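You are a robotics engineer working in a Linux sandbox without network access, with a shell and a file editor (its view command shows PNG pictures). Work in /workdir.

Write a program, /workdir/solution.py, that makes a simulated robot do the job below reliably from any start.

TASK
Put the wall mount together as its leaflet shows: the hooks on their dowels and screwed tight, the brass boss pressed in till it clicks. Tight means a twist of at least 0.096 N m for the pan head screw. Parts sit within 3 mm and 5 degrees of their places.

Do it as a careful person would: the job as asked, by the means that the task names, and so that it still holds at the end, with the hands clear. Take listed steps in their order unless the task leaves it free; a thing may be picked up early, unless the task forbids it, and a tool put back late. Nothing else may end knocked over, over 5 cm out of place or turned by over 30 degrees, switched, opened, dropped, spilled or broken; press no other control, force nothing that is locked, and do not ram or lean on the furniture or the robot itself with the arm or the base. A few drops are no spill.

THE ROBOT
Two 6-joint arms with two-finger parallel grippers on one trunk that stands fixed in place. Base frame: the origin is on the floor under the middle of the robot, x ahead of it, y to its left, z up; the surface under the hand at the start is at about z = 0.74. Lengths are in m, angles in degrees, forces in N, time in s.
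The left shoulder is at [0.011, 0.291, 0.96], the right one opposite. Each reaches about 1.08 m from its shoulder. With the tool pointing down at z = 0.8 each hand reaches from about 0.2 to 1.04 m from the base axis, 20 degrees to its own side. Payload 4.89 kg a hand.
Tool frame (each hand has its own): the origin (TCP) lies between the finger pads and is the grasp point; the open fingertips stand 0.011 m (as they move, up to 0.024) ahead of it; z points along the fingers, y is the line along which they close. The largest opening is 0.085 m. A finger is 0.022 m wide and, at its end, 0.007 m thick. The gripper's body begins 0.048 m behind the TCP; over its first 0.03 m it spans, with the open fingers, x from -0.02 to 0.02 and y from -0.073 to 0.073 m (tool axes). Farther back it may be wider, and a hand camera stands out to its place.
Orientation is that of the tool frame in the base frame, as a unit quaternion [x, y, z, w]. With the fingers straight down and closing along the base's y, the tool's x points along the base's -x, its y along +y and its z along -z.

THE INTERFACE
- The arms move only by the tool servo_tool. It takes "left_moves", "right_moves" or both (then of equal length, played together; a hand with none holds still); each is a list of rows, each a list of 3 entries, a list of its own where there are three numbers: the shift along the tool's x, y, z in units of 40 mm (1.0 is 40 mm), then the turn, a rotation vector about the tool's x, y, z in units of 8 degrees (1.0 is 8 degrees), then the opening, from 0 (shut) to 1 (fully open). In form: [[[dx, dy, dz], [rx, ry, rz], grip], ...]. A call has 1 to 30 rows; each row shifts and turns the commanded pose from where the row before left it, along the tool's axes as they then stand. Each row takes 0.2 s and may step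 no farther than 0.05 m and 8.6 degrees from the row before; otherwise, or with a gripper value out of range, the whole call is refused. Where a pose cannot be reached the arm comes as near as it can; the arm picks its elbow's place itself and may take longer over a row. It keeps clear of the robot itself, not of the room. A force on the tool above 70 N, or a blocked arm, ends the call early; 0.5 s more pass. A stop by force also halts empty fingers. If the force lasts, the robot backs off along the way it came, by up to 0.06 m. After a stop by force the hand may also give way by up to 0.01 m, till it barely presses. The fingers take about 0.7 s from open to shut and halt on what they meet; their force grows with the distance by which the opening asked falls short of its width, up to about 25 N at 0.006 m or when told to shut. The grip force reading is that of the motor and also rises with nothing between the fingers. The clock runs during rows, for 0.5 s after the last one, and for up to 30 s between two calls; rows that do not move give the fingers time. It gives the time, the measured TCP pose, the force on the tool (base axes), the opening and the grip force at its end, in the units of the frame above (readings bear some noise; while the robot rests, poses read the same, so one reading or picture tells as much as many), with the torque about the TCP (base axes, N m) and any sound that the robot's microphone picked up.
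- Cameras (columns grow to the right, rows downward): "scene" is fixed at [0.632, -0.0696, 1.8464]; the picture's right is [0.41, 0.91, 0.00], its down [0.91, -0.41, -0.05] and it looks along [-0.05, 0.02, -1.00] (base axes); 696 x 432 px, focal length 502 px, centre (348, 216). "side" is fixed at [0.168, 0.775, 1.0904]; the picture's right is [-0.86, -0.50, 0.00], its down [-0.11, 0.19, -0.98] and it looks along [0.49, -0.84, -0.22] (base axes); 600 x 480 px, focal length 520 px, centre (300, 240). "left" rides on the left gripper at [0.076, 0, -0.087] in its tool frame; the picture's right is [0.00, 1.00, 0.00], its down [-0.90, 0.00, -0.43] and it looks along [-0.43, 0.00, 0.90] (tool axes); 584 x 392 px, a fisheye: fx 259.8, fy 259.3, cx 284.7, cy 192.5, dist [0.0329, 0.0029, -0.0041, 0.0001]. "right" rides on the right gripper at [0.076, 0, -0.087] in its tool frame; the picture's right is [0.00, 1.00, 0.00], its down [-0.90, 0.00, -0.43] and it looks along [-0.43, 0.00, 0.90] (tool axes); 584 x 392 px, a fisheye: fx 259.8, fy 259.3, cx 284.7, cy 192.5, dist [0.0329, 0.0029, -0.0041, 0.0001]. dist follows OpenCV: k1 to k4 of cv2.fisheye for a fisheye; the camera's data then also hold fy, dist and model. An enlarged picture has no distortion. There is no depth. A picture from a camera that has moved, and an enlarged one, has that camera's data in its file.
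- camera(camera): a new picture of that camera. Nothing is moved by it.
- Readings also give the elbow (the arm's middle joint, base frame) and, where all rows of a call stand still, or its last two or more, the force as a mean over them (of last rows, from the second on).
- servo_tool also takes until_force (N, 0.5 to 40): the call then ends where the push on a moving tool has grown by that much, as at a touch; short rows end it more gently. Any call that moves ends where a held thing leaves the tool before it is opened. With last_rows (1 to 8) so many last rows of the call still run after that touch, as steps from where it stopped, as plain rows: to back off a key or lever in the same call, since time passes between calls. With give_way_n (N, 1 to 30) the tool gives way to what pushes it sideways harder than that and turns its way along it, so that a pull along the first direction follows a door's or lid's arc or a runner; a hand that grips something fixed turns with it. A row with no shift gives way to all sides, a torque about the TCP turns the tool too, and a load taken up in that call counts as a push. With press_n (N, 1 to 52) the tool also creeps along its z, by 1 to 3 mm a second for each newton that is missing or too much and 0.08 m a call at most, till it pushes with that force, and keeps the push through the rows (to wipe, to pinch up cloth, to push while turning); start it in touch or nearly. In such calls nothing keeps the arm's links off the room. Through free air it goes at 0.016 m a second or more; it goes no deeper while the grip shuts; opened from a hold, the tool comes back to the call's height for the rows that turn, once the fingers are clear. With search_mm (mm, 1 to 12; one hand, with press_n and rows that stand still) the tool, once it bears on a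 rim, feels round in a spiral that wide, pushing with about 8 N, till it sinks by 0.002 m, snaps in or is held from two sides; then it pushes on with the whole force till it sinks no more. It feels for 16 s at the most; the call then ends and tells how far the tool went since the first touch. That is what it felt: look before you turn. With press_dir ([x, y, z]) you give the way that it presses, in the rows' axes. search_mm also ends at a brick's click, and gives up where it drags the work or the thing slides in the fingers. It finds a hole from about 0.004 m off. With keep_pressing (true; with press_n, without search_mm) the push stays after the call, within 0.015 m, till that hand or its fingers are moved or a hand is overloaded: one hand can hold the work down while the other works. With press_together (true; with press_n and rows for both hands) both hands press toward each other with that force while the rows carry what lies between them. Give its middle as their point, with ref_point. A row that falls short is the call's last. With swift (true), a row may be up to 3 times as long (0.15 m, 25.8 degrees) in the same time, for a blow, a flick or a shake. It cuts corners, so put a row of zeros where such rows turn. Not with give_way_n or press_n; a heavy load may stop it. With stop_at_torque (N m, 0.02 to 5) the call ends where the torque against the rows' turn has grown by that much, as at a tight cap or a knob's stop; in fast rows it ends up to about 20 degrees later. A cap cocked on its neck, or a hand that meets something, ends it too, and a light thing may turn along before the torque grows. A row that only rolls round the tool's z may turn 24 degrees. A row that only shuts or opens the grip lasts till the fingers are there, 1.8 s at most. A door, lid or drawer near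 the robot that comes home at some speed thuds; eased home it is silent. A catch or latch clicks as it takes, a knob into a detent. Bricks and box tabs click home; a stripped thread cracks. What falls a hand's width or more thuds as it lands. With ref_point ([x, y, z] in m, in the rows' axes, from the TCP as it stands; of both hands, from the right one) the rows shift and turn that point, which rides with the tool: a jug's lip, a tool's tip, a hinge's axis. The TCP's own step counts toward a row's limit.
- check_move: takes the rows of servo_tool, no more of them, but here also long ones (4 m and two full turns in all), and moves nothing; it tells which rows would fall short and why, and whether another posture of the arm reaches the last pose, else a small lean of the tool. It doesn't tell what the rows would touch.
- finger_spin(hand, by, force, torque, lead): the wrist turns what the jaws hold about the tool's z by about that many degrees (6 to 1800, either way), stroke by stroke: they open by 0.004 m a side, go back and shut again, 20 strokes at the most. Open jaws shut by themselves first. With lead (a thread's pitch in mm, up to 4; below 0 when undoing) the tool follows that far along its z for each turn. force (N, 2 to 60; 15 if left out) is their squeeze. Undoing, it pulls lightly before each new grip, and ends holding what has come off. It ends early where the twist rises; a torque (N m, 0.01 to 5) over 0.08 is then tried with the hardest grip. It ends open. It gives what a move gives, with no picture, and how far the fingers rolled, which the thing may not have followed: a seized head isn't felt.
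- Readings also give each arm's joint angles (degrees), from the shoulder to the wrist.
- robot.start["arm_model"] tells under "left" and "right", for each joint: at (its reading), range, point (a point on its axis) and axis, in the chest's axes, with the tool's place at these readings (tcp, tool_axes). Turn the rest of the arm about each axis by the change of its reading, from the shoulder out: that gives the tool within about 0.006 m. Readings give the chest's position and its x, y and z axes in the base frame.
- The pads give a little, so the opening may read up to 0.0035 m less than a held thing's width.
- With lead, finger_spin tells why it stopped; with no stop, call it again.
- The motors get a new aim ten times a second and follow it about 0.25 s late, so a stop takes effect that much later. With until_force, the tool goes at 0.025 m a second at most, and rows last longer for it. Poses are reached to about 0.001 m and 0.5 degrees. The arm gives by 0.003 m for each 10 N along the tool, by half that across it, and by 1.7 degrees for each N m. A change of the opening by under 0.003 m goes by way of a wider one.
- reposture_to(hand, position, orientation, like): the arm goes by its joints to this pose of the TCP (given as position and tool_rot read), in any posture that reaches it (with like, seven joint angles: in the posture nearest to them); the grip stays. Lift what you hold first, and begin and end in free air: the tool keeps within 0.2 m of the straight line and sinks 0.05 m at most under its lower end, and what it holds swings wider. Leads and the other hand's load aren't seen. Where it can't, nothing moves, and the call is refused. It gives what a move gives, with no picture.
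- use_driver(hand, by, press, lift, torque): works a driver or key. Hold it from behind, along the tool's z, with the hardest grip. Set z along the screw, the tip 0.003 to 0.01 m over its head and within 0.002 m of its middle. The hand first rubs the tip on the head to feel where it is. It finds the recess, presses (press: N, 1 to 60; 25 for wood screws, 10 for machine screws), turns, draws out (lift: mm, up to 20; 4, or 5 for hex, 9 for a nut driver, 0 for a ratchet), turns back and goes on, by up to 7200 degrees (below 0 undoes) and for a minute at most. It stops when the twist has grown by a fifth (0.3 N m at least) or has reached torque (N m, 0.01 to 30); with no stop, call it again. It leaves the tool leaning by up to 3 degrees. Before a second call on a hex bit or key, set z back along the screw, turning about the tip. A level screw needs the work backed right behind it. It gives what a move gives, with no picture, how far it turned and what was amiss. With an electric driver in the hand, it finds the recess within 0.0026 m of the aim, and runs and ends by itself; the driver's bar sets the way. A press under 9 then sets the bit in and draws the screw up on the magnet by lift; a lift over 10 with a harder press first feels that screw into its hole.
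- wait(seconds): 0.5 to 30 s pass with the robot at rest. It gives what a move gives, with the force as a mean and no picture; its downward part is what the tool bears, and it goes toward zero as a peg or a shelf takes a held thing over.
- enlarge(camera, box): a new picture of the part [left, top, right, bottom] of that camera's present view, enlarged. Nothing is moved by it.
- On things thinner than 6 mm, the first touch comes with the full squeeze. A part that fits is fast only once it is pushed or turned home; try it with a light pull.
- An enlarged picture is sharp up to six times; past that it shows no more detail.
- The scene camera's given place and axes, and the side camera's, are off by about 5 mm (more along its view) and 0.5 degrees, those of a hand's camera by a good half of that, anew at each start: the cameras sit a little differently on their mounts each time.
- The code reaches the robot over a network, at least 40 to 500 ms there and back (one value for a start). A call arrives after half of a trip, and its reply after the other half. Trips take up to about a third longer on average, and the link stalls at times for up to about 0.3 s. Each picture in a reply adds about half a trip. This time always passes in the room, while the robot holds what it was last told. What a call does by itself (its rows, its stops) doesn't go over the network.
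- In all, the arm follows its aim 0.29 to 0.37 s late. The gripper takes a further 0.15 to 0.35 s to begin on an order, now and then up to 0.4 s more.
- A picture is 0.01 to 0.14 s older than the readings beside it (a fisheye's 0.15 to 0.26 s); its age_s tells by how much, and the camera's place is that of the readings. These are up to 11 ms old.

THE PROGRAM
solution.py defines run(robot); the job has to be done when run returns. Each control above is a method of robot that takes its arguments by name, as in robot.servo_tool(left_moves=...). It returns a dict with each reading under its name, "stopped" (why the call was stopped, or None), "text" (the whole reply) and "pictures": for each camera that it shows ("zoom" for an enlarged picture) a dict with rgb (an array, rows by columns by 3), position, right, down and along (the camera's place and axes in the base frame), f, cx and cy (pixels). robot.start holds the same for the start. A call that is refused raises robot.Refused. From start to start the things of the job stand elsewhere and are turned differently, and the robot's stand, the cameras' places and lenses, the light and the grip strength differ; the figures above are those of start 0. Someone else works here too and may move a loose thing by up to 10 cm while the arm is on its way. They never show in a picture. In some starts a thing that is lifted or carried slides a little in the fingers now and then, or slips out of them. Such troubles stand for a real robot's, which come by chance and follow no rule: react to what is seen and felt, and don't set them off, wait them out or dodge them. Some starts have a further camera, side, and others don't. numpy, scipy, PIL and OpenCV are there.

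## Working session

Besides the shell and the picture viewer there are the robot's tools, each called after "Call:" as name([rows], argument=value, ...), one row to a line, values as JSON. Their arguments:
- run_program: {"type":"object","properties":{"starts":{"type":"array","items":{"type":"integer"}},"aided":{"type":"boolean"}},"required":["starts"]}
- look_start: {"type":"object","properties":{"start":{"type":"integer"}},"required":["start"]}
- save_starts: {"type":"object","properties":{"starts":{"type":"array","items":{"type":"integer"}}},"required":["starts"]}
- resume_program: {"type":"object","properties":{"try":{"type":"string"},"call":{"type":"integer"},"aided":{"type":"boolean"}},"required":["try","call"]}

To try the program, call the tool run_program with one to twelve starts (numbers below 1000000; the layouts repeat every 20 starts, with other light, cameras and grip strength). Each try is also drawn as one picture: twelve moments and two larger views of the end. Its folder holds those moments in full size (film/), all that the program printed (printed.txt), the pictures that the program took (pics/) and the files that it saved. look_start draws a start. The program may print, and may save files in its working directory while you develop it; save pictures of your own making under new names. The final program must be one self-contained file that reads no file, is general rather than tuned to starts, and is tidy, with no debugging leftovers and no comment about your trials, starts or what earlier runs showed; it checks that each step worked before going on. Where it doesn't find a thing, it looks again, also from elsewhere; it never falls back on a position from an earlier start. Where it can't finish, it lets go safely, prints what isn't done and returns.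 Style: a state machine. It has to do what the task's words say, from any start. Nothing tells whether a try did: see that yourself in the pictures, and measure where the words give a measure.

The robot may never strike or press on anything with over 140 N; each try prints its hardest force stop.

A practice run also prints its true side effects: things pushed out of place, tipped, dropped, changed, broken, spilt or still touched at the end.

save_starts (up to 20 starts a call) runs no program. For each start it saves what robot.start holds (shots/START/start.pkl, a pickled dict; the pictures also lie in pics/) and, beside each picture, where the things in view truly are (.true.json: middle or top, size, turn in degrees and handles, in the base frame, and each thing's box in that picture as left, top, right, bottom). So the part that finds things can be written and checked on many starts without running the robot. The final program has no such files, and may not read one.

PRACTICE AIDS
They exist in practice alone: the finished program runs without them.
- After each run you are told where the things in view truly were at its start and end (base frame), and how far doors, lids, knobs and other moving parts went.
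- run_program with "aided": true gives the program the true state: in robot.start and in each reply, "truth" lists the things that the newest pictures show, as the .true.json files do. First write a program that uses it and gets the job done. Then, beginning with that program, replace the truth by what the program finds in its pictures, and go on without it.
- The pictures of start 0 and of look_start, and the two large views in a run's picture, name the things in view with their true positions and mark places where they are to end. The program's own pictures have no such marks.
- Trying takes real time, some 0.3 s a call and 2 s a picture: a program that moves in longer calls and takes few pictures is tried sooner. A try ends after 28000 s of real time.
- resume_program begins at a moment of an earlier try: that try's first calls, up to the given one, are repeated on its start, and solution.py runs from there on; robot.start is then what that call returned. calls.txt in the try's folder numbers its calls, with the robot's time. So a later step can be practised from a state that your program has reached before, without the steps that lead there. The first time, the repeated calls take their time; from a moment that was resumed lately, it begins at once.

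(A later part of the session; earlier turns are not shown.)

```bash
cd /workdir && cat src/p1.py src/p2.py
```

```text
"""Put the wall mount together: two dowels, two hooks, two screws, the boss.

The parts are found by fitting their known shapes to the edges in the hand
cameras' pictures. A state machine takes them through the leaflet's steps and
checks each step by feel and by sight. Lengths are in metres, angles in degrees.
"""
import enum
import itertools
import math
from dataclasses import dataclass

import cv2
import numpy as np
from scipy.ndimage import maximum_filter1d
from scipy.optimize import least_squares
from scipy.spatial.transform import Rotation

MM = 0.001
X, Y, Z = np.eye(3)


# ---------------------------------------------------------------- poses

def unit(v):
    return v / np.maximum(np.linalg.norm(v, axis=-1, keepdims=True), 1e-12)


def shift(*offset):
    pose = np.eye(4)
    pose[:3, 3] = offset if len(offset) == 3 else offset[0]
    return pose


def turn(axis, degrees):
    pose = np.eye(4)
    pose[:3, :3] = cv2.Rodrigues(np.asarray(axis, float) * math.radians(degrees))[0]
    return pose


def inverse(pose):
    back = np.eye(4)
    back[:3, :3] = pose[:3, :3].T
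    back[:3, 3] = -pose[:3, :3].T @ pose[:3, 3]
    return back


def carry(pose, points):
    return np.asarray(points) @ pose[:3, :3].T + pose[:3, 3]


def place_of(pose):
    return pose[:3, 3].copy()


def placed(pose, point):
    """The same orientation at another place."""
    moved = pose.copy()
    moved[:3, 3] = point
    return moved


def turn_vector(pose):
    return np.degrees(Rotation.from_matrix(pose[:3, :3]).as_rotvec())


def swing(a, b):
    """The smallest turn that takes direction a to direction b."""
    axis = np.cross(a, b)
    return turn(unit(axis), math.degrees(math.atan2(np.linalg.norm(axis), a @ b)))


def tilt_of(pose):
    return math.degrees(math.acos(np.clip(pose[2, 2], -1, 1)))


def heading_of(pose):
    return math.degrees(math.atan2(pose[1, 0], pose[0, 0]))


def wrapped(degrees):
    return (degrees + 180) % 360 - 180


def apart(a, b):
    """Level distance between two points."""
    return math.hypot(a[0] - b[0], a[1] - b[1])


def lattice(low, high, step):
    axes = [np.arange(a, b + step / 2, step) for a, b in zip(low, high)]
    return np.stack(np.meshgrid(*axes), -1).reshape(-1, len(axes))


def box_span(start, way, low, high):
    """How far along each ray it enters and leaves a box."""
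    way = np.where(np.abs(way) < 1e-9, 1e-9, way)
    a, b = (low - start) / way, (high - start) / way
    return np.minimum(a, b).max(-1), np.maximum(a, b).min(-1)


# ---------------------------------------------------------------- shapes

class Shape:
    """A solid made of stacked closed rings, with the edges a camera can see of it."""

    def __init__(self, rings, axis, inside, circles=(), step=1.2 * MM, crease=0.5):
        self.inside = inside
        corners = rings.reshape(-1, 3)
        self.low, self.high = corners.min(0), corners.max(0)
        self.middle = (self.low + self.high) / 2
        self.radius = np.linalg.norm(corners - self.middle, axis=1).max()
        following = np.roll(rings, -1, axis=1)
        sides = unit(np.cross(following[:-1] - rings[1:], following[1:] - rings[:-1]))
        cap = np.broadcast_to(axis, (1,) + rings.shape[1:])
        faces = np.concatenate([-cap, sides, cap])
        pairs = [(rings, following, faces[:-1], faces[1:]),
                 (rings[:-1], rings[1:], np.roll(sides, 1, axis=1), sides)]
        a, b, n1, n2 = (np.concatenate([p[k].reshape(-1, 3) for p in pairs]) for k in range(4))
        bend = np.degrees(np.arccos(np.clip((n1 * n2).sum(1), -1, 1)))
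        sharp = np.where(bend > 32, crease * np.minimum(bend, 90) / 90, 0.0)
        for centre, radius, weight in circles:
            rim = centre + radius * ring_of(32)
            up = np.tile(Z, (32, 1))
            a, b = np.vstack([a, rim]), np.vstack([b, np.roll(rim, -1, axis=0)])
            n1, n2 = np.vstack([n1, up]), np.vstack([n2, up])
            sharp = np.append(sharp, np.full(32, weight))
        length = np.linalg.norm(b - a, axis=1)
        count = np.ceil(length / step).astype(int)
        edge = np.repeat(np.arange(len(a)), count)
        part = (np.arange(len(edge)) - (np.cumsum(count) - count)[edge] + 0.5) / count[edge]
        self.points = a[edge] + (b - a)[edge] * part[:, None]
        self.tangents, self.length = unit(b - a)[edge], (length / np.maximum(count, 1))[edge]
        self.n1, self.n2, self.sharp = n1[edge], n2[edge], sharp[edge]
        filling = lattice(self.low, self.high, 3.5 * step)
        filling = filling[inside(filling) & ~inside(filling + 3.5 * step * Z)]
        filling[:, 2] = np.minimum(filling[:, 2] + 3.5 * step, self.high[2])
        cells = np.unique(np.round(self.points / (3.5 * step)), axis=0, return_index=True)[1]
        self.cloud = np.vstack([self.points[cells], filling])

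    def edges(self, eye):
        """Outline and creases that face the eye: points, tangents, weights."""
        sight = unit(eye - self.points)
        f1, f2 = (self.n1 * sight).sum(1), (self.n2 * sight).sum(1)
        weight = np.where(f1 * f2 < 0, 1.0, np.where(f1 > 0, self.sharp, 0.0))
        weight = weight * self.length * np.sqrt(np.maximum(1 - (self.tangents * sight).sum(1) ** 2, 0))
        keep = weight > 0
        return self.points[keep], self.tangents[keep], weight[keep]

    def hides(self, points, eye):
        """Which points this solid hides from the eye."""
        way = unit(eye - points)
        near, far = box_span(points, way, self.low, self.high)
        near = np.maximum(near, 0.7 * MM)
        hit = np.flatnonzero(far > near)
        along = near[hit, None] + (far - near)[hit, None] * np.linspace(0, 1, 28)
        covered = np.zeros(len(points), bool)
        covered[hit] = self.inside(points[hit, None] + way[hit, None] * along[..., None]).any(1)
        return covered


def hidden(points, eye, things):
    """Which points the (shape, pose) pairs hide from the eye."""
    covered = np.zeros(len(points), bool)
    for shape, pose in things:
        back = inverse(pose)
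        covered |= shape.hides(carry(back, points), carry(back, eye))
    return covered


def ring_of(count):
    angle = np.linspace(0, 2 * np.pi, count, endpoint=False)
    return np.stack([np.cos(angle), np.sin(angle), 0 * angle], 1)


def lathe(profile, circles=(), **options):
    """A round solid from (radius, height) pairs in mm; circles are (height, radius, weight)."""
    radius, height = np.array(profile, float).T * MM
    rings = radius[:, None, None] * ring_of(40) + height[:, None, None] * Z

    def inside(p):
        limit = np.interp(p[..., 2], height, radius, left=0, right=0)
        return (np.hypot(p[..., 0], p[..., 1]) < limit - 0.3 * MM) & (p[..., 2] < height[-1] - 0.1 * MM)

    return Shape(rings, Z, inside, [(h * MM * Z, r * MM, w) for h, r, w in circles], **options)


def prism(outline, layers, axes, circles=(), **options):
    """An outline (mm, anticlockwise in the first two axes) drawn through (level, inset) layers."""
    outline = np.array(outline, float)
    along = unit(np.roll(outline, -1, axis=0) - outline)
    inward = np.stack([-along[:, 1], along[:, 0]], 1)
    before = np.roll(inward, 1, axis=0)
    mitre = (inward + before) / (1 + (inward * before).sum(1))[:, None]
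    axes = np.array(axes)
    rings = np.array([np.c_[outline + inset * mitre, np.full(len(outline), level)] for level, inset in layers])
    corner = outline.min(0) - 2
    size = np.ceil((outline.max(0) + 2 - corner) * 4).astype(int)
    mask = cv2.fillPoly(np.zeros(size[::-1], np.uint8), [np.round((outline - corner) * 4).astype(np.int32)], 1)
    depth = cv2.distanceTransform(mask, cv2.DIST_L2, 5) / 4
    levels, insets = np.array(layers, float).T

    def inside(p):
        q = p @ axes.T / MM
        cell = np.clip(((q[..., :2] - corner) * 4 + 0.5).astype(int), 0, size - 1)
        within = (q[..., 2] > levels[0] + 0.1) & (q[..., 2] < levels[-1] - 0.1)
        return within & (depth[cell[..., 1], cell[..., 0]] > np.interp(q[..., 2], levels, insets) + 0.5)

    return Shape(rings @ axes * MM, axes[2], inside, circles, **options)


def block(side, height, bore):
    half = side / 2
    square = [(-half, -half), (half, -half), (half, half), (-half, half)]
    return prism(square, [(0, 0), (height, 0)], (X, Y, Z), [(height * MM * Z, bore * MM, 4.0)], crease=0.3)


# Each part's origin is the middle of the end that goes into its hole; z is up.
DOWEL = lathe([(3.2, 0), (4, 0.8), (4, 29.2), (3.2, 30)], step=0.8 * MM, crease=1.2)
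SCREW = lathe([(1.9, 0), (2.45, 0.6), (2.45, 24), (4.45, 24.05), (4.45, 27), (3.65, 28)],
              [(28, 2.85, 0.5)], step=0.8 * MM, crease=0.8)
BOSS = lathe([(5.2, 0), (5.9, 0.7), (5.9, 8), (16.6, 8.05), (18, 9), (18, 16.1), (16.5, 17.6), (12, 17.65),
              (7, 18.9), (0.5, 19.6)], [(17.7, 14, 0.5)], crease=1.0)
DRIVER = lathe([(0.4, 0), (2.75, 6), (2.75, 75.6), (7, 75.7), (12.1, 80.4), (12.1, 85.8), (8.7, 94.6),
                (13.8, 105.4), (13.8, 158.4), (8, 170)], step=1.6 * MM)

# The hook's origin is its dowel hole; its x runs from the foot to the nose.
HOOK_BORE = np.array([-45, 0, 11]) * MM
HOOK = prism([(26, 0), (26, 14.5), (24.5, 18), (21, 20.8), (15.5, 23.3), (10.5, 26), (7, 30), (5.2, 35.5),
              (4.8, 41), (6, 47), (8.5, 52.5), (12.5, 57.3), (17.5, 60.5), (21.7, 62.8), (22.5, 65),
              (21.5, 67.5), (18.5, 70.3), (14.5, 71.7), (-2.5, 71.7), (-7.5, 70.3), (-11.5, 67.5),
              (-14.2, 63.5), (-15.5, 58), (-15.2, 52), (-14.5, 45), (-14, 39), (-14.5, 34.5), (-16.5, 29.5),
              (-20, 24.5), (-24.5, 19.5), (-29, 14.3), (-35, 11), (-55, 11), (-57, 9), (-57, 0)],
             [(-9.5, 0.7), (-8.8, 0), (8.8, 0), (9.5, 0.7)], (X, Z, -Y), [(HOOK_BORE, 2.75 * MM, 3.0)], crease=0.8)

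# The plaque's origin is the middle of its top face; its x runs from the screw holes to the dowel holes.
PLAQUE_THICKNESS = 18.7 * MM
BOSS_HOLE = np.array([-12.2, 0, 0]) * MM
DOWEL_HOLES = [np.array([4.8, y, 0]) * MM for y in (72, -72)]
PILOT_HOLES = [hole + HOOK_BORE[0] * X for hole in DOWEL_HOLES]
PLAQUE_HOLES = ([(BOSS_HOLE, 6.27 * MM)] + [(hole, 4.17 * MM) for hole in DOWEL_HOLES]
                + [(hole, 2.3 * MM) for hole in PILOT_HOLES])
PLAQUE = prism([(67, -121), (67, 121), (65, 125), (5, 185), (0, 187), (-5, 185), (-65, 125), (-67, 121),
                (-67, -121), (-65, -125), (-5, -185), (0, -187), (5, -185), (65, -125)],
               [(-18.7, 0), (-4, 0), (-2.5, 0.3), (-1.2, 1.2), (-0.3, 2.5), (0, 4)], (X, Y, Z),
               [(hole, radius, 6.0) for hole, radius in PLAQUE_HOLES], step=2 * MM)

# The project board and what is fixed to it, in the plaque's frame.
BOARD = -PLAQUE_THICKNESS
TABLE = BOARD - 12 * MM
BOARD_SPAN = np.array([(-185, -430), (335, 430)]) * MM
PEG = lathe([(7.5, 0), (7.5, 12)])
STAND = block(42, 50, 3.7)
STAND_SPOT = np.array([65 * MM, -330 * MM, BOARD])
FIXTURES = ([(PEG, np.array([sx * x * MM, sy * y * MM, BOARD]))
             for x, y in ((77, 104), (36, 166)) for sx in (1, -1) for sy in (1, -1)]
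            + [(block(25, 10, 4.6), np.array([-85 * MM, y * MM, BOARD])) for y in (260, 320)]
            + [(block(22, 12, 3.1), np.array([-85 * MM, y * MM, BOARD])) for y in (-255, -315)]
            + [(block(29, 8, 6.7), np.array([0, -260 * MM, BOARD])), (STAND, STAND_SPOT)])
LEAFLET = np.array([(140 * MM + 193 * MM * s, y * MM, BOARD + 265 * MM * s)
                    for s in np.linspace(0, 1, 28) for y in np.linspace(-210, 210, 36)])


# ---------------------------------------------------------------- the hand

FULL_OPENING = 0.085
DOWN = turn(Y, 180)


def fingertip(opening):
    """How far the fingertips stand ahead of the grasp point."""
    return 24.2 * MM - 57 * MM + math.sqrt((57 * MM) ** 2 - (opening / 2 - 5.2 * MM) ** 2)


def hand_boxes(opening):
    """The hand as boxes (low and high corner) in the tool frame; the two pads come first."""
    tip, half = fingertip(opening) / MM, opening / 2 / MM
    boxes = []
    for x, inner, outer, back, front in ((11, half, half + 6.5, tip - 38, tip),
                                         (11, half, half + 13, tip - 42, tip - 6),
                                         (19, half, min(half + 45, 75), tip - 62, tip - 40)):
        boxes += [((-x, inner, back), (x, outer, front)), ((-x, -outer, back), (x, -inner, front))]
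    wide = 63 + 0.28 * half
    boxes += [((-20, -wide, -100), (20, wide, min(tip - 62, -44))),
              ((-38, -27, -290), (38, 27, -96)), ((-27, -38, -290), (27, 38, -96)),
              ((38, -16, -128), (102, 16, -80)), ((-52, -15, -124), (-28, 15, -80))]
    return np.array(boxes) * MM


# ---------------------------------------------------------------- vision

BINS = 8


def camera_pose(picture):
    axes = np.stack([picture["right"], picture["down"], picture["along"]], 1)
    pose = shift(picture["position"])
    pose[:3, :3] = Rotation.from_matrix(axes).as_matrix()
    return pose


def sample(image, uv):
    """The image's values at picture coordinates of shape (rows, columns, 2)."""
    return cv2.remap(image, (uv - 0.5).astype(np.float32), None, cv2.INTER_LINEAR, borderMode=cv2.BORDER_REPLICATE)


def behind_hands(points, eye, hands, margin=0.8 * MM):
    """Which points the (tool pose, boxes) pairs hide from the eye."""
    covered = np.zeros(len(points), bool)
    for tool, boxes in hands:
        local, lens = carry(inverse(tool), points)[:, None], carry(inverse(tool), eye)
        boxes = boxes[~((lens > boxes[:, 0] - 0.01) & (lens < boxes[:, 1] + 0.01)).all(1)]
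        near, far = box_span(local, lens - local, boxes[:, 0] - margin, boxes[:, 1] + margin)
        covered |= ((far > np.maximum(near, 0)) & (near < 1)).any(1)
    return covered


class View:
    """An undistorted picture with its camera's pose and its edge field."""

    def __init__(self, picture, mount=np.eye(4), hands=()):
        self.reported = camera_pose(picture)
        self.remount(mount)
        self.f, self.centre = picture["f"], np.array([picture["cx"], picture["cy"]])
        self.size = np.array(picture["rgb"].shape[1::-1])
        self.hands = hands
        self.logs = np.log(cv2.GaussianBlur(picture["rgb"].astype(np.float32), (0, 0), 0.9) + 12)
        red, green, blue = np.moveaxis(self.logs, -1, 0)
        self.tensor = np.zeros(self.logs.shape, np.float32)
        for channel in ((red + green + blue) / 3, (red - blue) / 2, (2 * green - red - blue) / 4):
            gx, gy = (cv2.Sobel(channel, cv2.CV_32F, k, 1 - k, scale=1 / 8) for k in (1, 0))
            floor = max(4 * float(np.median(np.hypot(gx[::3, ::3], gy[::3, ::3]))), 0.012)
            self.tensor += np.dstack([gx * gx, gx * gy, gy * gy]) / floor ** 2
        self.ridges = None

    def remount(self, mount):
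        self.pose = self.reported @ mount
        self.eye = place_of(self.pose)

    def displace(self, offset):
        self.eye = self.eye + offset

    def project(self, points):
        local = (points - self.eye) @ self.pose[:3, :3]
        return self.centre + self.f * local[..., :2] / np.maximum(local[..., 2:], 1e-3)

    def pixel(self, point):
        """The size of a pixel at that point."""
        return max(float((point - self.eye) @ self.pose[:3, 2]), 0.02) / self.f

    def shows(self, points):
        """Which points lie in the picture and not behind a hand."""
        uv = self.project(points)
        seen = ((uv > 2) & (uv < self.size - 2)).all(-1)
        return seen & ~behind_hands(points, self.eye, self.hands)

    def normals(self, points, tangents):
        """Unit normals, in the picture, of edges in space."""
        along = unit(self.project(points + MM * tangents) - self.project(points))
        return np.stack([along[:, 1], -along[:, 0]], 1)

    def redness(self, points):
        """The median logarithm of red over blue at the points."""
        red, _, blue = sample(self.logs, self.project(points)[None])[0].T
        return float(np.median(red - blue))

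    def discount(self, points, reach):
        """Wipe out the edges within reach of these points, since something known accounts for them."""
        keep = np.ones(self.size[::-1], np.uint8)
        points = points[self.shows(points)]
        for point, (u, v) in zip(points, self.project(points).astype(int)):
            cv2.circle(keep, (u, v), int(reach / self.pixel(point) + 1.5), 0, -1)
        self.tensor, self.ridges = self.tensor * keep[..., None], None

    def orientation_maps(self, slack):
        """For each edge direction, how well an edge lies within slack pixels, less the local clutter."""
        if self.ridges is None:
            xx, xy, yy = np.moveaxis(self.tensor, -1, 0)
            angle, power = np.arctan2(2 * xy, xx - yy) / 2, np.hypot(xx - yy, 2 * xy)
            grid = np.dstack(np.meshgrid(np.arange(self.size[0]), np.arange(self.size[1]))) + 0.5
            across = np.dstack([np.cos(angle), np.sin(angle)])
            crest = (power >= sample(power, grid + across)) & (power >= sample(power, grid - across))
            strength = crest * power / (power + 1)
            self.ridges = [strength * np.maximum(np.cos(2 * (angle - k * np.pi / BINS)), 0) ** 2 for k in range(BINS)]
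        reach = max(int(round(slack)), 1)
        disc = cv2.getStructuringElement(cv2.MORPH_ELLIPSE, (2 * reach + 1, 2 * reach + 1))
        maps = [cv2.blur(cv2.dilate(ridge.astype(np.float32), disc), (reach | 1, reach | 1)) for ridge in self.ridges]
        maps = np.array([m - 0.6 * cv2.blur(m, (12 * reach + 1, 12 * reach + 1)) for m in maps])
        maps[:, [0, -1]] = maps[:, :, [0, -1]] = 0
        return maps


def scan(view, shape, rests, spots, step, count):
    """The best separate poses of a shape that rests in one of these ways on one of these spots."""
    spots = spots[(np.abs(view.project(spots) - view.size / 2) < view.size / 2 + 20).all(1)]
    if not len(spots):
        return []
    maps = view.orientation_maps(0.8 * step / view.pixel(spots.mean(0)))
    if len(spots) > 1000:
        blob = int(2 * shape.radius / view.pixel(spots.mean(0))) | 1
        busy = cv2.blur(np.maximum(maps.max(0), 0), (blob, blob))
        cells = np.clip(view.project(spots + carry(rests[0], shape.middle)).astype(int), 0, view.size - 1)
        spots = spots[busy[cells[:, 1], cells[:, 0]] > 0.1]
    lens = np.array([[view.f, 0, view.centre[0]], [0, view.f, view.centre[1]], [0, 0, 1]]) @ view.pose[:3, :3].T
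    best, best_rest = np.full(len(spots), -1.0), np.zeros(len(spots), int)
    tile = np.floor(spots[:, :2] / 0.11) @ [1, 1000]
    for key in np.unique(tile):
        group = np.flatnonzero(tile == key)
        centre = spots[group].mean(0)
        offsets = ((spots[group] - centre) @ lens.T).astype(np.float32)
        for index, rest in enumerate(rests):
            pose = shift(centre) @ rest
            eye = carry(inverse(pose), view.eye)
            points, tangents, weight = shape.edges(eye)
            picks = np.searchsorted(np.cumsum(weight), (np.arange(64) + 0.5) / 64 * weight.sum())
            picks = picks[~shape.hides(points[picks], eye)]
            points = carry(pose, points[picks])
            normal = view.normals(points, tangents[picks] @ pose[:3, :3].T)
            bins = np.round(np.arctan2(normal[:, 1], normal[:, 0]) * BINS / np.pi).astype(np.int32) % BINS
            base = ((points - view.eye) @ lens.T).astype(np.float32)
            scale = 1 / (offsets[:, 2:] + base[:, 2])
            u = np.clip(((offsets[:, :1] + base[:, 0]) * scale).astype(np.int32), 0, view.size[0] - 1)
            v = np.clip(((offsets[:, 1:2] + base[:, 1]) * scale).astype(np.int32), 0, view.size[1] - 1)
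            score = maps.ravel().take((bins * view.size[1] + v) * view.size[0] + u).mean(1)
            better = score > best[group]
            best[group[better]], best_rest[group[better]] = score[better], index
    found = []
    while len(found) < count and len(best) and best.max() > 0.15:
        k = best.argmax()
        found.append(shift(spots[k]) @ rests[best_rest[k]])
        best[np.linalg.norm(spots - spots[k], axis=1) < max(3 * step, 0.3 * shape.radius)] = -1
    return found


def match_edges(view, points, tangents, slack):
    """For each edge point: the way across the edge, how far the picture's edge lies, and how clear it is."""
    across = unit(np.cross(tangents, view.eye - points))
    offsets = np.linspace(-2.4, 2.4, 33) * slack
    uv = view.project(points[:, None] + across[:, None] * offsets[:, None])
    nx, ny = view.normals(points, tangents).T[..., None]
    xx, xy, yy = np.moveaxis(sample(view.tensor, uv), -1, 0)
    power = xx * nx * nx + 2 * xy * nx * ny + yy * ny * ny
    clear = np.maximum(power - 2 * (xx + yy - power), 0) / (xx + yy + 1)
    crest = np.zeros(power.shape, bool)
    crest[:, 1:-1] = (power[:, 1:-1] >= power[:, :-2]) & (power[:, 1:-1] > power[:, 2:])
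    rating = crest * clear * np.exp(-0.5 * (offsets / slack) ** 2)
    row, pick = np.arange(len(points)), np.clip(rating.argmax(1), 1, len(offsets) - 2)
    before, top, after = (power[row, pick + k] for k in (-1, 0, 1))
    between = np.clip(0.5 * (before - after) / np.minimum(before - 2 * top + after, -1e-9), -0.5, 0.5)
    return across, offsets[pick] + between * (offsets[1] - offsets[0]), rating[row, pick]


def visible_edges(view, shape, pose, floor=None, others=()):
    """The edge points of a shape that the view shows, their tangents and weights, and their share of all."""
    eye = carry(inverse(pose), view.eye)
    points, tangents, weight = shape.edges(eye)
    keep = ~shape.hides(points, eye)
    points, tangents, weight = carry(pose, points[keep]), tangents[keep] @ pose[:3, :3].T, weight[keep]
    if floor is not None:
        weight = weight * (points[:, 2] > floor)
    keep = view.shows(points) & (weight > 0) & ~hidden(points, view.eye, others)
    return points[keep], tangents[keep], weight[keep], weight[keep].sum() / max(weight.sum(), 1e-9)


def support(uv, weight, rating):
    """How clear the edges are in the weaker half of an outline's sectors."""
    around = uv - weight @ uv / weight.sum()
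    order = np.argsort(np.arctan2(around[:, 1], around[:, 0]))
    sector = (np.cumsum(weight[order]) / weight.sum() * 5.999).astype(int)
    means = np.bincount(sector, (weight * rating)[order], 6) / (np.bincount(sector, weight[order], 6) + 1e-12)
    return np.sort(means)[:3].mean()


@dataclass
class Fit:
    pose: np.ndarray
    score: float
    seen: float


def fit(views, shape, pose, freedom, slack, frame=None, floor=None, others=(), start=None):
    """Pull a shape onto the edges in one or more views.

    freedom gives the likely error of the pose (mm along, degrees about the axes of frame; 0 holds it).
    Edges under the height floor or behind the other (shape, pose) pairs are left out.
    """
    frame = shift(place_of(pose)) if frame is None else frame
    spread = np.array(freedom, float) * np.repeat([MM, math.pi / 180], 3)
    finest = [max(1.3 * view.pixel(carry(pose, shape.middle)), 0.25 * MM) for view in views]
    ratio = max(slack / min(finest), 1)
    state = np.zeros(6)
    if start is not None:
        change = inverse(frame) @ start @ inverse(pose) @ frame
        state = np.r_[place_of(change), np.radians(turn_vector(change))] * (spread > 0)
    for stage in [*np.geomspace(ratio, 1, 2 + int(2 * math.log2(ratio))) * min(finest), 0, 0]:
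        moved = frame @ shift(state[:3]) @ turn(state[3:], 180 / math.pi)
        current = moved @ inverse(frame) @ pose
        stiffness, pull = np.eye(6), -np.divide(state, spread, out=np.zeros(6), where=spread > 0)
        agreement = seen = 1e-9
        for view, least in zip(views, finest):
            points, tangents, weight, share = visible_edges(view, shape, current, floor, others)
            if len(points) < 8:
                continue
            width = max(stage, least)
            across, gap, rating = match_edges(view, points, tangents, width)
            lever = np.cross(points - place_of(moved), across)
            slope = np.hstack([across @ frame[:3, :3], lever @ frame[:3, :3]]) * spread
            trust = weight * rating / (4 * MM) / (0.5 * width) ** 2
            stiffness, pull = stiffness + slope.T * trust @ slope, pull + slope.T @ (trust * gap)
            agreement, seen = agreement + share * support(view.project(points), weight, rating), seen + share
        if seen < 1e-6:
            return Fit(current, 0.0, 0.0)
        state = state + np.linalg.solve(stiffness, pull) * spread
    return Fit(current, agreement / seen, seen / len(views))


def locate(view, shape, pose, reach, headings=(0,), **options):
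    """The best fit of a shape that may have slid up to reach, and turned by one of the headings, on its support."""
    step = max(reach / 12, 1.5 * view.pixel(place_of(pose)))
    spots = place_of(pose) + lattice((-reach, -reach, 0), (reach, reach, 0), step)
    rests = [turn(Z, heading) @ placed(pose, (0, 0, 0)) for heading in headings]
    freedom = [step / MM, step / MM, 0, 0, 0, 3 * (len(headings) > 1)]
    fits = [fit([view], shape, guess, freedom, 1.5 * step, **options) for guess in scan(view, shape, rests, spots, step, 3)]
    return max(fits, key=lambda found: found.score, default=Fit(pose, 0.0, 0.0))


def find_hole(view, centre, radius, reach):
    """The middle of a dark round hole in a level face, within reach of centre; None if there is none."""
    rim = ring_of(40)
    grid = np.arange(-reach, reach + 1e-6, max(0.4 * MM, reach / 20))
    tries = centre + np.array([(x, y, 0) for x in grid for y in grid])
    band = max(0.7 * MM, 1.5 * view.pixel(centre))
    outer, inner = (sample(view.logs[..., 0], view.project(tries[:, None] + rim * (radius + k * band))) for k in (1, -1))
    contrast = np.minimum(outer - inner, 0.35).mean(1)
    centre = tries[contrast.argmax()]
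    if contrast.max() < 0.2 or not view.shows(centre + rim * (radius + band)).all():
        return None
    offsets = np.linspace(-1.3 * band, 1.3 * band, 41)
    design = np.c_[rim[:, :2], np.ones(len(rim))]
    for _ in range(2):
        rays = view.project(centre + rim[:, None] * (radius + offsets)[:, None])
        rise = cv2.GaussianBlur(np.gradient(np.exp(sample(view.logs[..., 0], rays)), axis=1), (9, 1), 0)
        peak = np.maximum(rise - 0.5 * rise.max(1, keepdims=True), 0) + 1e-9
        gap, trust = peak @ offsets / peak.sum(1), np.ones(len(rim))
        for _ in range(4):
            answer = np.linalg.lstsq(design * trust[:, None], gap * trust, rcond=None)[0]
            trust = 1 / np.sqrt(1 + ((design @ answer - gap) / (0.12 * band)) ** 2)
        centre = centre + [answer[0], answer[1], 0]
    return centre if abs(answer[2]) < 0.45 * band and trust.mean() > 0.65 else None
```

```bash
cd /workdir && cat src/p3.py
```

```text
# ---------------------------------------------------------------- the parts and the workplace

def resting(shape, *turns):
    """The shape turned so, with its middle over the origin and its lowest point on the level z = 0."""
    pose = np.linalg.multi_dot([np.eye(4), *turns])
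    x, y, _ = carry(pose, shape.middle)
    return shift(-x, -y, -carry(pose, shape.points)[:, 2].min()) @ pose


def all_round(poses, count):
    return [turn(Z, 360 * k / count) @ pose for pose in poses for k in range(count)]


@dataclass(frozen=True, eq=False)
class Kind:
    name: str
    shape: Shape
    count: int
    hold: np.ndarray    # the point between the pads
    width: float        # across the pads
    bite: float         # how far the fingertips reach past that point
    standing: list      # its poses on a level support
    fallen: list
    redness: tuple      # its colour against the board's
    grain: float        # the step of the search for it
    round: bool = True


DOWELS = Kind("dowel", DOWEL, 2, 26 * MM * Z, 8 * MM, 7.5 * MM, [np.eye(4)],
              all_round([resting(DOWEL, turn(Y, 90))], 24)[:12], (-0.25, 0.25), 2 * MM)
HOOKS = Kind("hook", HOOK, 2, np.array([-2, 0, 59]) * MM, 19 * MM, 15 * MM, all_round([resting(HOOK, np.eye(4))], 36),
             all_round([resting(HOOK, turn(X, 90)), resting(HOOK, turn(X, -90))], 36), (-0.25, 0.3), 5 * MM, round=False)
SCREWS = Kind("screw", SCREW, 2, 25.5 * MM * Z, 8.9 * MM, 5 * MM, [np.eye(4)],
              all_round([resting(SCREW, turn(Y, 85.2))], 24), (-0.9, 0.05), 2 * MM)
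BOSSES = Kind("boss", BOSS, 1, 13.5 * MM * Z, 36 * MM, 3.5 * MM, [np.eye(4)],
              all_round([resting(BOSS, turn(Y, 35))], 12) + [resting(BOSS, turn(Y, 180))], (0.2, 2.0), 3 * MM)
DRIVERS = Kind("screwdriver", DRIVER, 1, 143 * MM * Z, 27.6 * MM, 23 * MM, [np.eye(4)],
               all_round([resting(DRIVER, turn(Y, 90))], 48), (0.2, 2.5), 6 * MM)
KINDS = (DRIVERS, HOOKS, BOSSES, DOWELS, SCREWS)


@dataclass(eq=False)
class Part:
    kind: Kind
    pose: np.ndarray
    loose: bool = True

    @property
    def middle(self):
        return carry(self.pose, self.kind.shape.middle)


class Workplace:
    """What is known to stand where. A part in a hand is not in it."""

    def __init__(self, plaque):
        self.board = self.plaque = plaque
        self.parts = []

    def things(self, but=None):
        return ([(PLAQUE, self.plaque)] + [(shape, self.board @ shift(spot)) for shape, spot in FIXTURES]
                + [(part.kind.shape, part.pose) for part in self.parts if part is not but])

    def cloud(self, but=None):
        return np.vstack([carry(self.board, LEAFLET)] + [carry(pose, shape.cloud) for shape, pose in self.things(but)])

    def floor(self, points):
        """The height of the table, the board or the plaque under each point."""
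        local = carry(inverse(self.board), points)[..., :2]
        on_board = ((local > BOARD_SPAN[0]) & (local < BOARD_SPAN[1])).all(-1)
        on_plaque = PLAQUE.inside(carry(inverse(self.plaque), points) * [1, 1, 0] - 8 * MM * Z)
        return self.board[2, 3] + np.where(on_plaque, 0, np.where(on_board, BOARD, TABLE))

    def spots(self, centre, reach, step):
        """Places around the centre where a loose thing could rest."""
        spots = centre + lattice((-reach, -reach, 0), (reach, reach, 0), step)
        spots[:, 2] = self.floor(spots)
        return spots


# ---------------------------------------------------------------- the arms

UPPER_ARM, FOREARM, WRIST_SIDE, WRIST_LINK, WRIST_TO_TOOL = 0.425, 0.392, 0.134, 0.1, 0.242
LINK_RADIUS = 0.07
GIVE = 0.3 * MM     # along the tool, for each newton
CAMERA = shift(0.076, 0, -0.087) @ turn(Y, -25.45) @ turn(Z, 90)


def pointing(heading, lean=0):
    """The tool down, its camera looking along the heading, its fingers leaning that way."""
    return turn(Z, heading) @ turn(Y, -lean) @ DOWN


def viewpoint(point, heading, slope, distance):
    """The tool pose whose camera sees the point along the heading, slope degrees from straight down."""
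    tool = pointing(heading, 0.55 * slope)
    return placed(tool, point - distance * pointing(heading, slope)[:3, 2] - carry(tool, place_of(CAMERA)))


def raised(pose, height):
    return shift(height * Z) @ pose


def box_gaps(points, boxes):
    """The distance from the nearest point to each box."""
    outside = np.maximum(np.maximum(boxes[:, 0] - points[:, None], points[:, None] - boxes[:, 1]), 0)
    return np.sqrt((outside ** 2).sum(-1).min(0, initial=1.0))


def box_corners(boxes):
    return np.vstack([np.where(choice, boxes[:, 1], boxes[:, 0]) for choice in itertools.product((0, 1), repeat=3)])


class Arm:
    """One arm: its readings, the pose it was last sent to, what it holds, and what it can reach."""

    def __init__(self, name, start):
        self.name, self.side = name, 1 if name == "left" else -1
        self.base = np.add(start["chest position"], start["arm_model"][name]["point"][0])
        self.lens = start["pictures"][name]
        self.mount = np.eye(4)
        self.read(start)
        self.aim, self.opening = self.pose, FULL_OPENING
        self.grasp = None
        self.rest = placed(DOWN, self.base + (0.36, self.side * 0.06, 0.12))

    def read(self, reply):
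        self.pose = shift(reply[self.name + "_position"])
        self.pose[:3, :3] = Rotation.from_quat(reply[self.name + "_tool_rot"]).as_matrix()
        self.width, self.force = reply[self.name + "_grip_width"], np.array(reply[self.name + "_wrist_force"])

    def holds(self):
        return abs(self.width - self.grasp.width + MM) < 3.5 * MM

    def posture(self, tool):
        """Points along the links, the turn of the hand about the upright, and whether the arm gets there."""
        wrist = place_of(tool) - WRIST_TO_TOOL * tool[:3, 2]
        x, y, _ = wrist - self.base
        heading = math.atan2(y, x) + self.side * math.asin(WRIST_SIDE / max(math.hypot(x, y), WRIST_SIDE))
        left = np.array([-math.sin(heading), math.cos(heading), 0])
        link = unit(np.cross(tool[:3, 2], left))
        knee = wrist - WRIST_LINK * link + self.side * WRIST_SIDE * left
        span = np.linalg.norm(knee - self.base)
        out = (knee - self.base) / span
        along = min((span ** 2 + UPPER_ARM ** 2 - FOREARM ** 2) / (2 * span), UPPER_ARM)
        elbow = self.base + along * out + math.sqrt(UPPER_ARM ** 2 - along ** 2) * np.cross(out, left)
        roll = math.degrees(math.atan2(-link @ tool[:3, 1], -link @ tool[:3, 0]))
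        spin = heading_of(swing(tool[:3, 2], -Z) @ tool @ DOWN)
        spin += 360 * round((math.degrees(heading) + roll - spin) / 360)
        links = np.array([wrist, wrist - WRIST_LINK * link, *np.linspace(knee, elbow, 5)])
        reached = (0.2 < span < UPPER_ARM + FOREARM - 0.015 and out @ np.cross(left, Z) > 0.25
                   and abs(roll) < 168 and abs(tool[:3, 2] @ left) < 0.88)
        return links, spin, reached

    def reaches(self, tool):
        return self.posture(tool)[2]

    def body(self, tool):
        """The middles of balls that cover the hand and the links."""
        hand = carry(tool, [(0, 0, -0.035), (0, 0, -0.1), (0, 0, -0.17), (0.05, 0, -0.1)])
        return np.vstack([hand, self.posture(tool)[0]])

    def between(self, start, goal, step, twist):
        """Poses after start up to goal, in a straight line and turning the way that the wrist can."""
        a, b = (np.r_[place_of(pose), turn_vector(swing(-Z, pose[:3, 2]))[:2], self.posture(pose)[1]]
                for pose in (start, goal))
        count = math.ceil(max(np.linalg.norm((b - a)[:3]) / step, np.linalg.norm((b - a)[3:]) / twist, 1))
        return [shift(p[:3]) @ turn((p[3], p[4], 0), 1) @ turn(Z, p[5]) @ DOWN for p in np.linspace(a, b, count + 1)[1:]]


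class Room:
    """How much room a hand has among the things of the workplace."""

    def __init__(self, workplace, but=None):
        self.floor, self.cloud = workplace.floor, workplace.cloud(but)
        self.tall = self.cloud[self.cloud[:, 2] > workplace.board[2, 3] + 0.06]

    def gaps(self, arm, tool, opening, loaded=False):
        """The least distance to a thing, and the least height over the floor."""
        boxes = hand_boxes(opening)
        bodies = [(tool, boxes)]
        if loaded and arm.grasp:
            shape = arm.grasp.part.kind.shape
            bodies.append((tool @ arm.grasp.held, np.array([(shape.low, shape.high)])))
        gap = height = 0.03
        for pose, boxes in bodies:
            local = carry(inverse(pose), self.cloud)
            near = ((local > boxes[:, 0].min(0) - 0.03) & (local < boxes[:, 1].max(0) + 0.03)).all(1)
            corners = carry(pose, box_corners(boxes))
            gap = min(gap, box_gaps(local[near], boxes).min())
            height = min(height, (corners[:, 2] - self.floor(corners)).min())
        links = arm.posture(tool)[0][:4]
        return min(gap, np.linalg.norm(self.tall[:, None] - links, axis=2).min() - LINK_RADIUS), height

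    def leeway(self, arm, tool, opening, rise):
        """The least distance to a thing for a hand that goes straight up from this pose; below 0 if it can't."""
        poses = [raised(tool, height) for height in np.arange(0, rise + 0.02, 0.02).clip(max=rise)]
        if not (arm.reaches(poses[0]) and arm.reaches(poses[-1])):
            return -1.0
        least = 1.0
        for pose in poses:
            gap, height = self.gaps(arm, pose, opening)
            if height < 0.4 * MM or gap <= 0:
                return -1.0
            least = min(least, gap)
        return least

    def route(self, arm, goal, clearance=0.015):
        """Stretches of a way to the goal that keeps as low as the things allow; None if there is none."""
        line = [arm.aim] + arm.between(arm.aim, goal, 0.016, 4.0)
        opening = max(arm.width, arm.opening)
        lifts = np.zeros(len(line))
        for k, pose in enumerate(line):
            while min(self.gaps(arm, raised(pose, lifts[k]), opening, loaded=True)) < clearance:
                lifts[k] += 0.008
                if lifts[k] > 0.4:
                    return None
        lifts = maximum_filter1d(lifts, 3)
        for first, last in itertools.combinations(range(len(line)), 2):
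            chord = np.linspace(lifts[first], lifts[last], last - first + 1)
            lifts[first:last + 1] = np.maximum(lifts[first:last + 1], chord)
        across = [raised(pose, lift) for pose, lift in zip(line, lifts)]
        if not all(arm.reaches(pose) for pose in across[3:]):
            return None
        rows = [across[0]]
        for before, pose in zip(across, across[1:]):
            step = inverse(rows[-1]) @ pose
            if np.linalg.norm(place_of(step)) > 0.0495 or np.linalg.norm(turn_vector(step)) > 8.4:
                rows += arm.between(rows[-1], before, 0.0499, 8.5)
        rows += arm.between(rows[-1], across[-1], 0.0499, 8.5)
        up = arm.between(arm.aim, across[0], 0.025, 8) if lifts[0] else []
        down = [across[-1]] + arm.between(across[-1], goal, 0.02, 8) if lifts[-1] else []
        return up + rows[not up:] + down


def too_close(arm, poses, other, other_pose):
    """Whether one arm, going through these poses, would crowd the other."""
    balls = np.vstack([arm.body(pose) for pose in poses])
    return np.linalg.norm(balls[:, None] - other.body(other_pose), axis=2).min() < 2 * LINK_RADIUS + 0.04


# ---------------------------------------------------------------- grasps

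FINGER_PLAY = 11 * MM


@dataclass
class Seat:
    """Where a part goes: its pose at home, and how far it slides down to get there."""
    pose: np.ndarray
    depth: float
    least: float        # it may be let go once it is in this far
    lean: float = 50    # the most that the hand may lean there
    spins: list = range(0, 360, 15)


@dataclass
class Grasp:
    arm: Arm
    part: Part
    held: np.ndarray    # the part's pose in the tool frame
    width: float
    hover: float
    cost: float
    spin: float = 0.0   # how the part is turned about its axis at the seat
    short: float = 0.0  # how far above home the fingers must let go


def holds(part, floor):
    """Tool poses that have the part between the pads, with the width across them and their lean."""
    kind, axes = part.kind, part.pose[:3, :3].T
    point = carry(part.pose, kind.hold)
    upright = tilt_of(part.pose) < 12
    if not kind.round:
        closings = [axes[1], -axes[1]] if abs(axes[1][2]) < 0.4 else []
    elif upright:
        closings = ring_of(24) @ axes
    else:
        closings = [sign * unit(np.cross(Z, axes[2])) for sign in (1, -1)]
    for closing, lean in itertools.product(closings, (0, 15, -15, 30, -30, 45, -45)):
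        ahead = -axes[2] if upright else unit(closing[2] * closing - Z)
        tool = np.eye(4)
        tool[:3, :3] = np.stack([np.cross(closing, ahead), closing, ahead], 1)
        tool = tool @ turn(Y, lean)
        sine, cosine = math.sin(math.radians(lean)), math.cos(math.radians(lean))
        bite = min(kind.bite, point[2] - floor - 0.8 * MM)
        side = -np.sign(lean) * max(min(11 * MM - 0.5 * bite / max(abs(sine), 1e-6), 8 * MM), 0)
        within = (bite - (11 * MM - abs(side)) * abs(sine)) / cosine
        yield placed(tool, point - carry(tool, (side, 0, fingertip(kind.width) - within))), kind.width, abs(lean)


def seat_tool(seat, grasp, above=0.0):
    return raised(seat.pose, above) @ turn(Z, grasp.spin) @ inverse(grasp.held)


def awkwardness(arm, tool):
    """Grows as the hand turns from straight ahead and the arm stretches."""
    links, spin, _ = arm.posture(tool)
    return 0.04 * abs(spin) + 12 * apart(links[0], arm.base)


def complete(grasp, seat, room):
    """Settle how the grasp meets the seat; False if it can't."""
    arm, lean = grasp.arm, tilt_of(grasp.held @ DOWN)
    if lean > seat.lean:
        return False
    options = []
    for grasp.spin in seat.spins:
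        if arm.reaches(seat_tool(seat, grasp, seat.depth + 0.03)):
            options.append((awkwardness(arm, seat_tool(seat, grasp)), grasp.spin))
    for wanted in (3 * MM, 1 * MM):
        for grasp.short in np.arange(0, seat.depth - seat.least + 1e-6, 2 * MM):
            for cost, grasp.spin in sorted(options):
                tool = seat_tool(seat, grasp, grasp.short)
                if room.leeway(arm, tool, grasp.width + FINGER_PLAY, seat.depth - grasp.short + 0.03) >= 0 \
                        and room.gaps(arm, raised(tool, 2 * MM), grasp.width + FINGER_PLAY)[0] > wanted:
                    grasp.cost += cost + lean + 2 * grasp.short / MM
                    return True
    return False


def hover_height(part, tool, width):
    """How far above the grasp the fingertips clear the part."""
    lowest = carry(tool, box_corners(hand_boxes(width)))[:, 2].min()
    return max(carry(part.pose, part.kind.shape.cloud)[:, 2].max() - lowest + 0.02, 0.045)


def plan_grasp(workplace, arms, parts, seat):
    """The best way to take one of the parts to the seat in one grasp; None if there is none."""
    options = [(awkwardness(arm, tool) + 2 * lean, arm, part, tool, width)
               for part in parts for tool, width, lean in holds(part, workplace.floor(part.middle))
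               for arm in arms if arm.reaches(tool)]
    room, best = Room(workplace), None
    rooms = {part: Room(workplace, but=part) for part in parts}
    for cost, arm, part, tool, width in sorted(options, key=lambda option: option[0]):
        if best and cost + 9 > best.cost:
            break
        hover = hover_height(part, tool, width)
        leeway = room.leeway(arm, tool, width + FINGER_PLAY, hover)
        if leeway < 1.5 * MM:
            continue
        eye = place_of(raised(tool, hover) @ CAMERA)
        cost += 30 * hidden(carry(part.pose, part.kind.shape.cloud[::5]), eye, workplace.things(but=part)).mean()
        grasp = Grasp(arm, part, inverse(tool) @ part.pose, width, hover, cost + 8 * max(4.5 - leeway / MM, 0))
        if complete(grasp, seat, rooms[part]) and (not best or grasp.cost < best.cost):
            best = grasp
    return best
```

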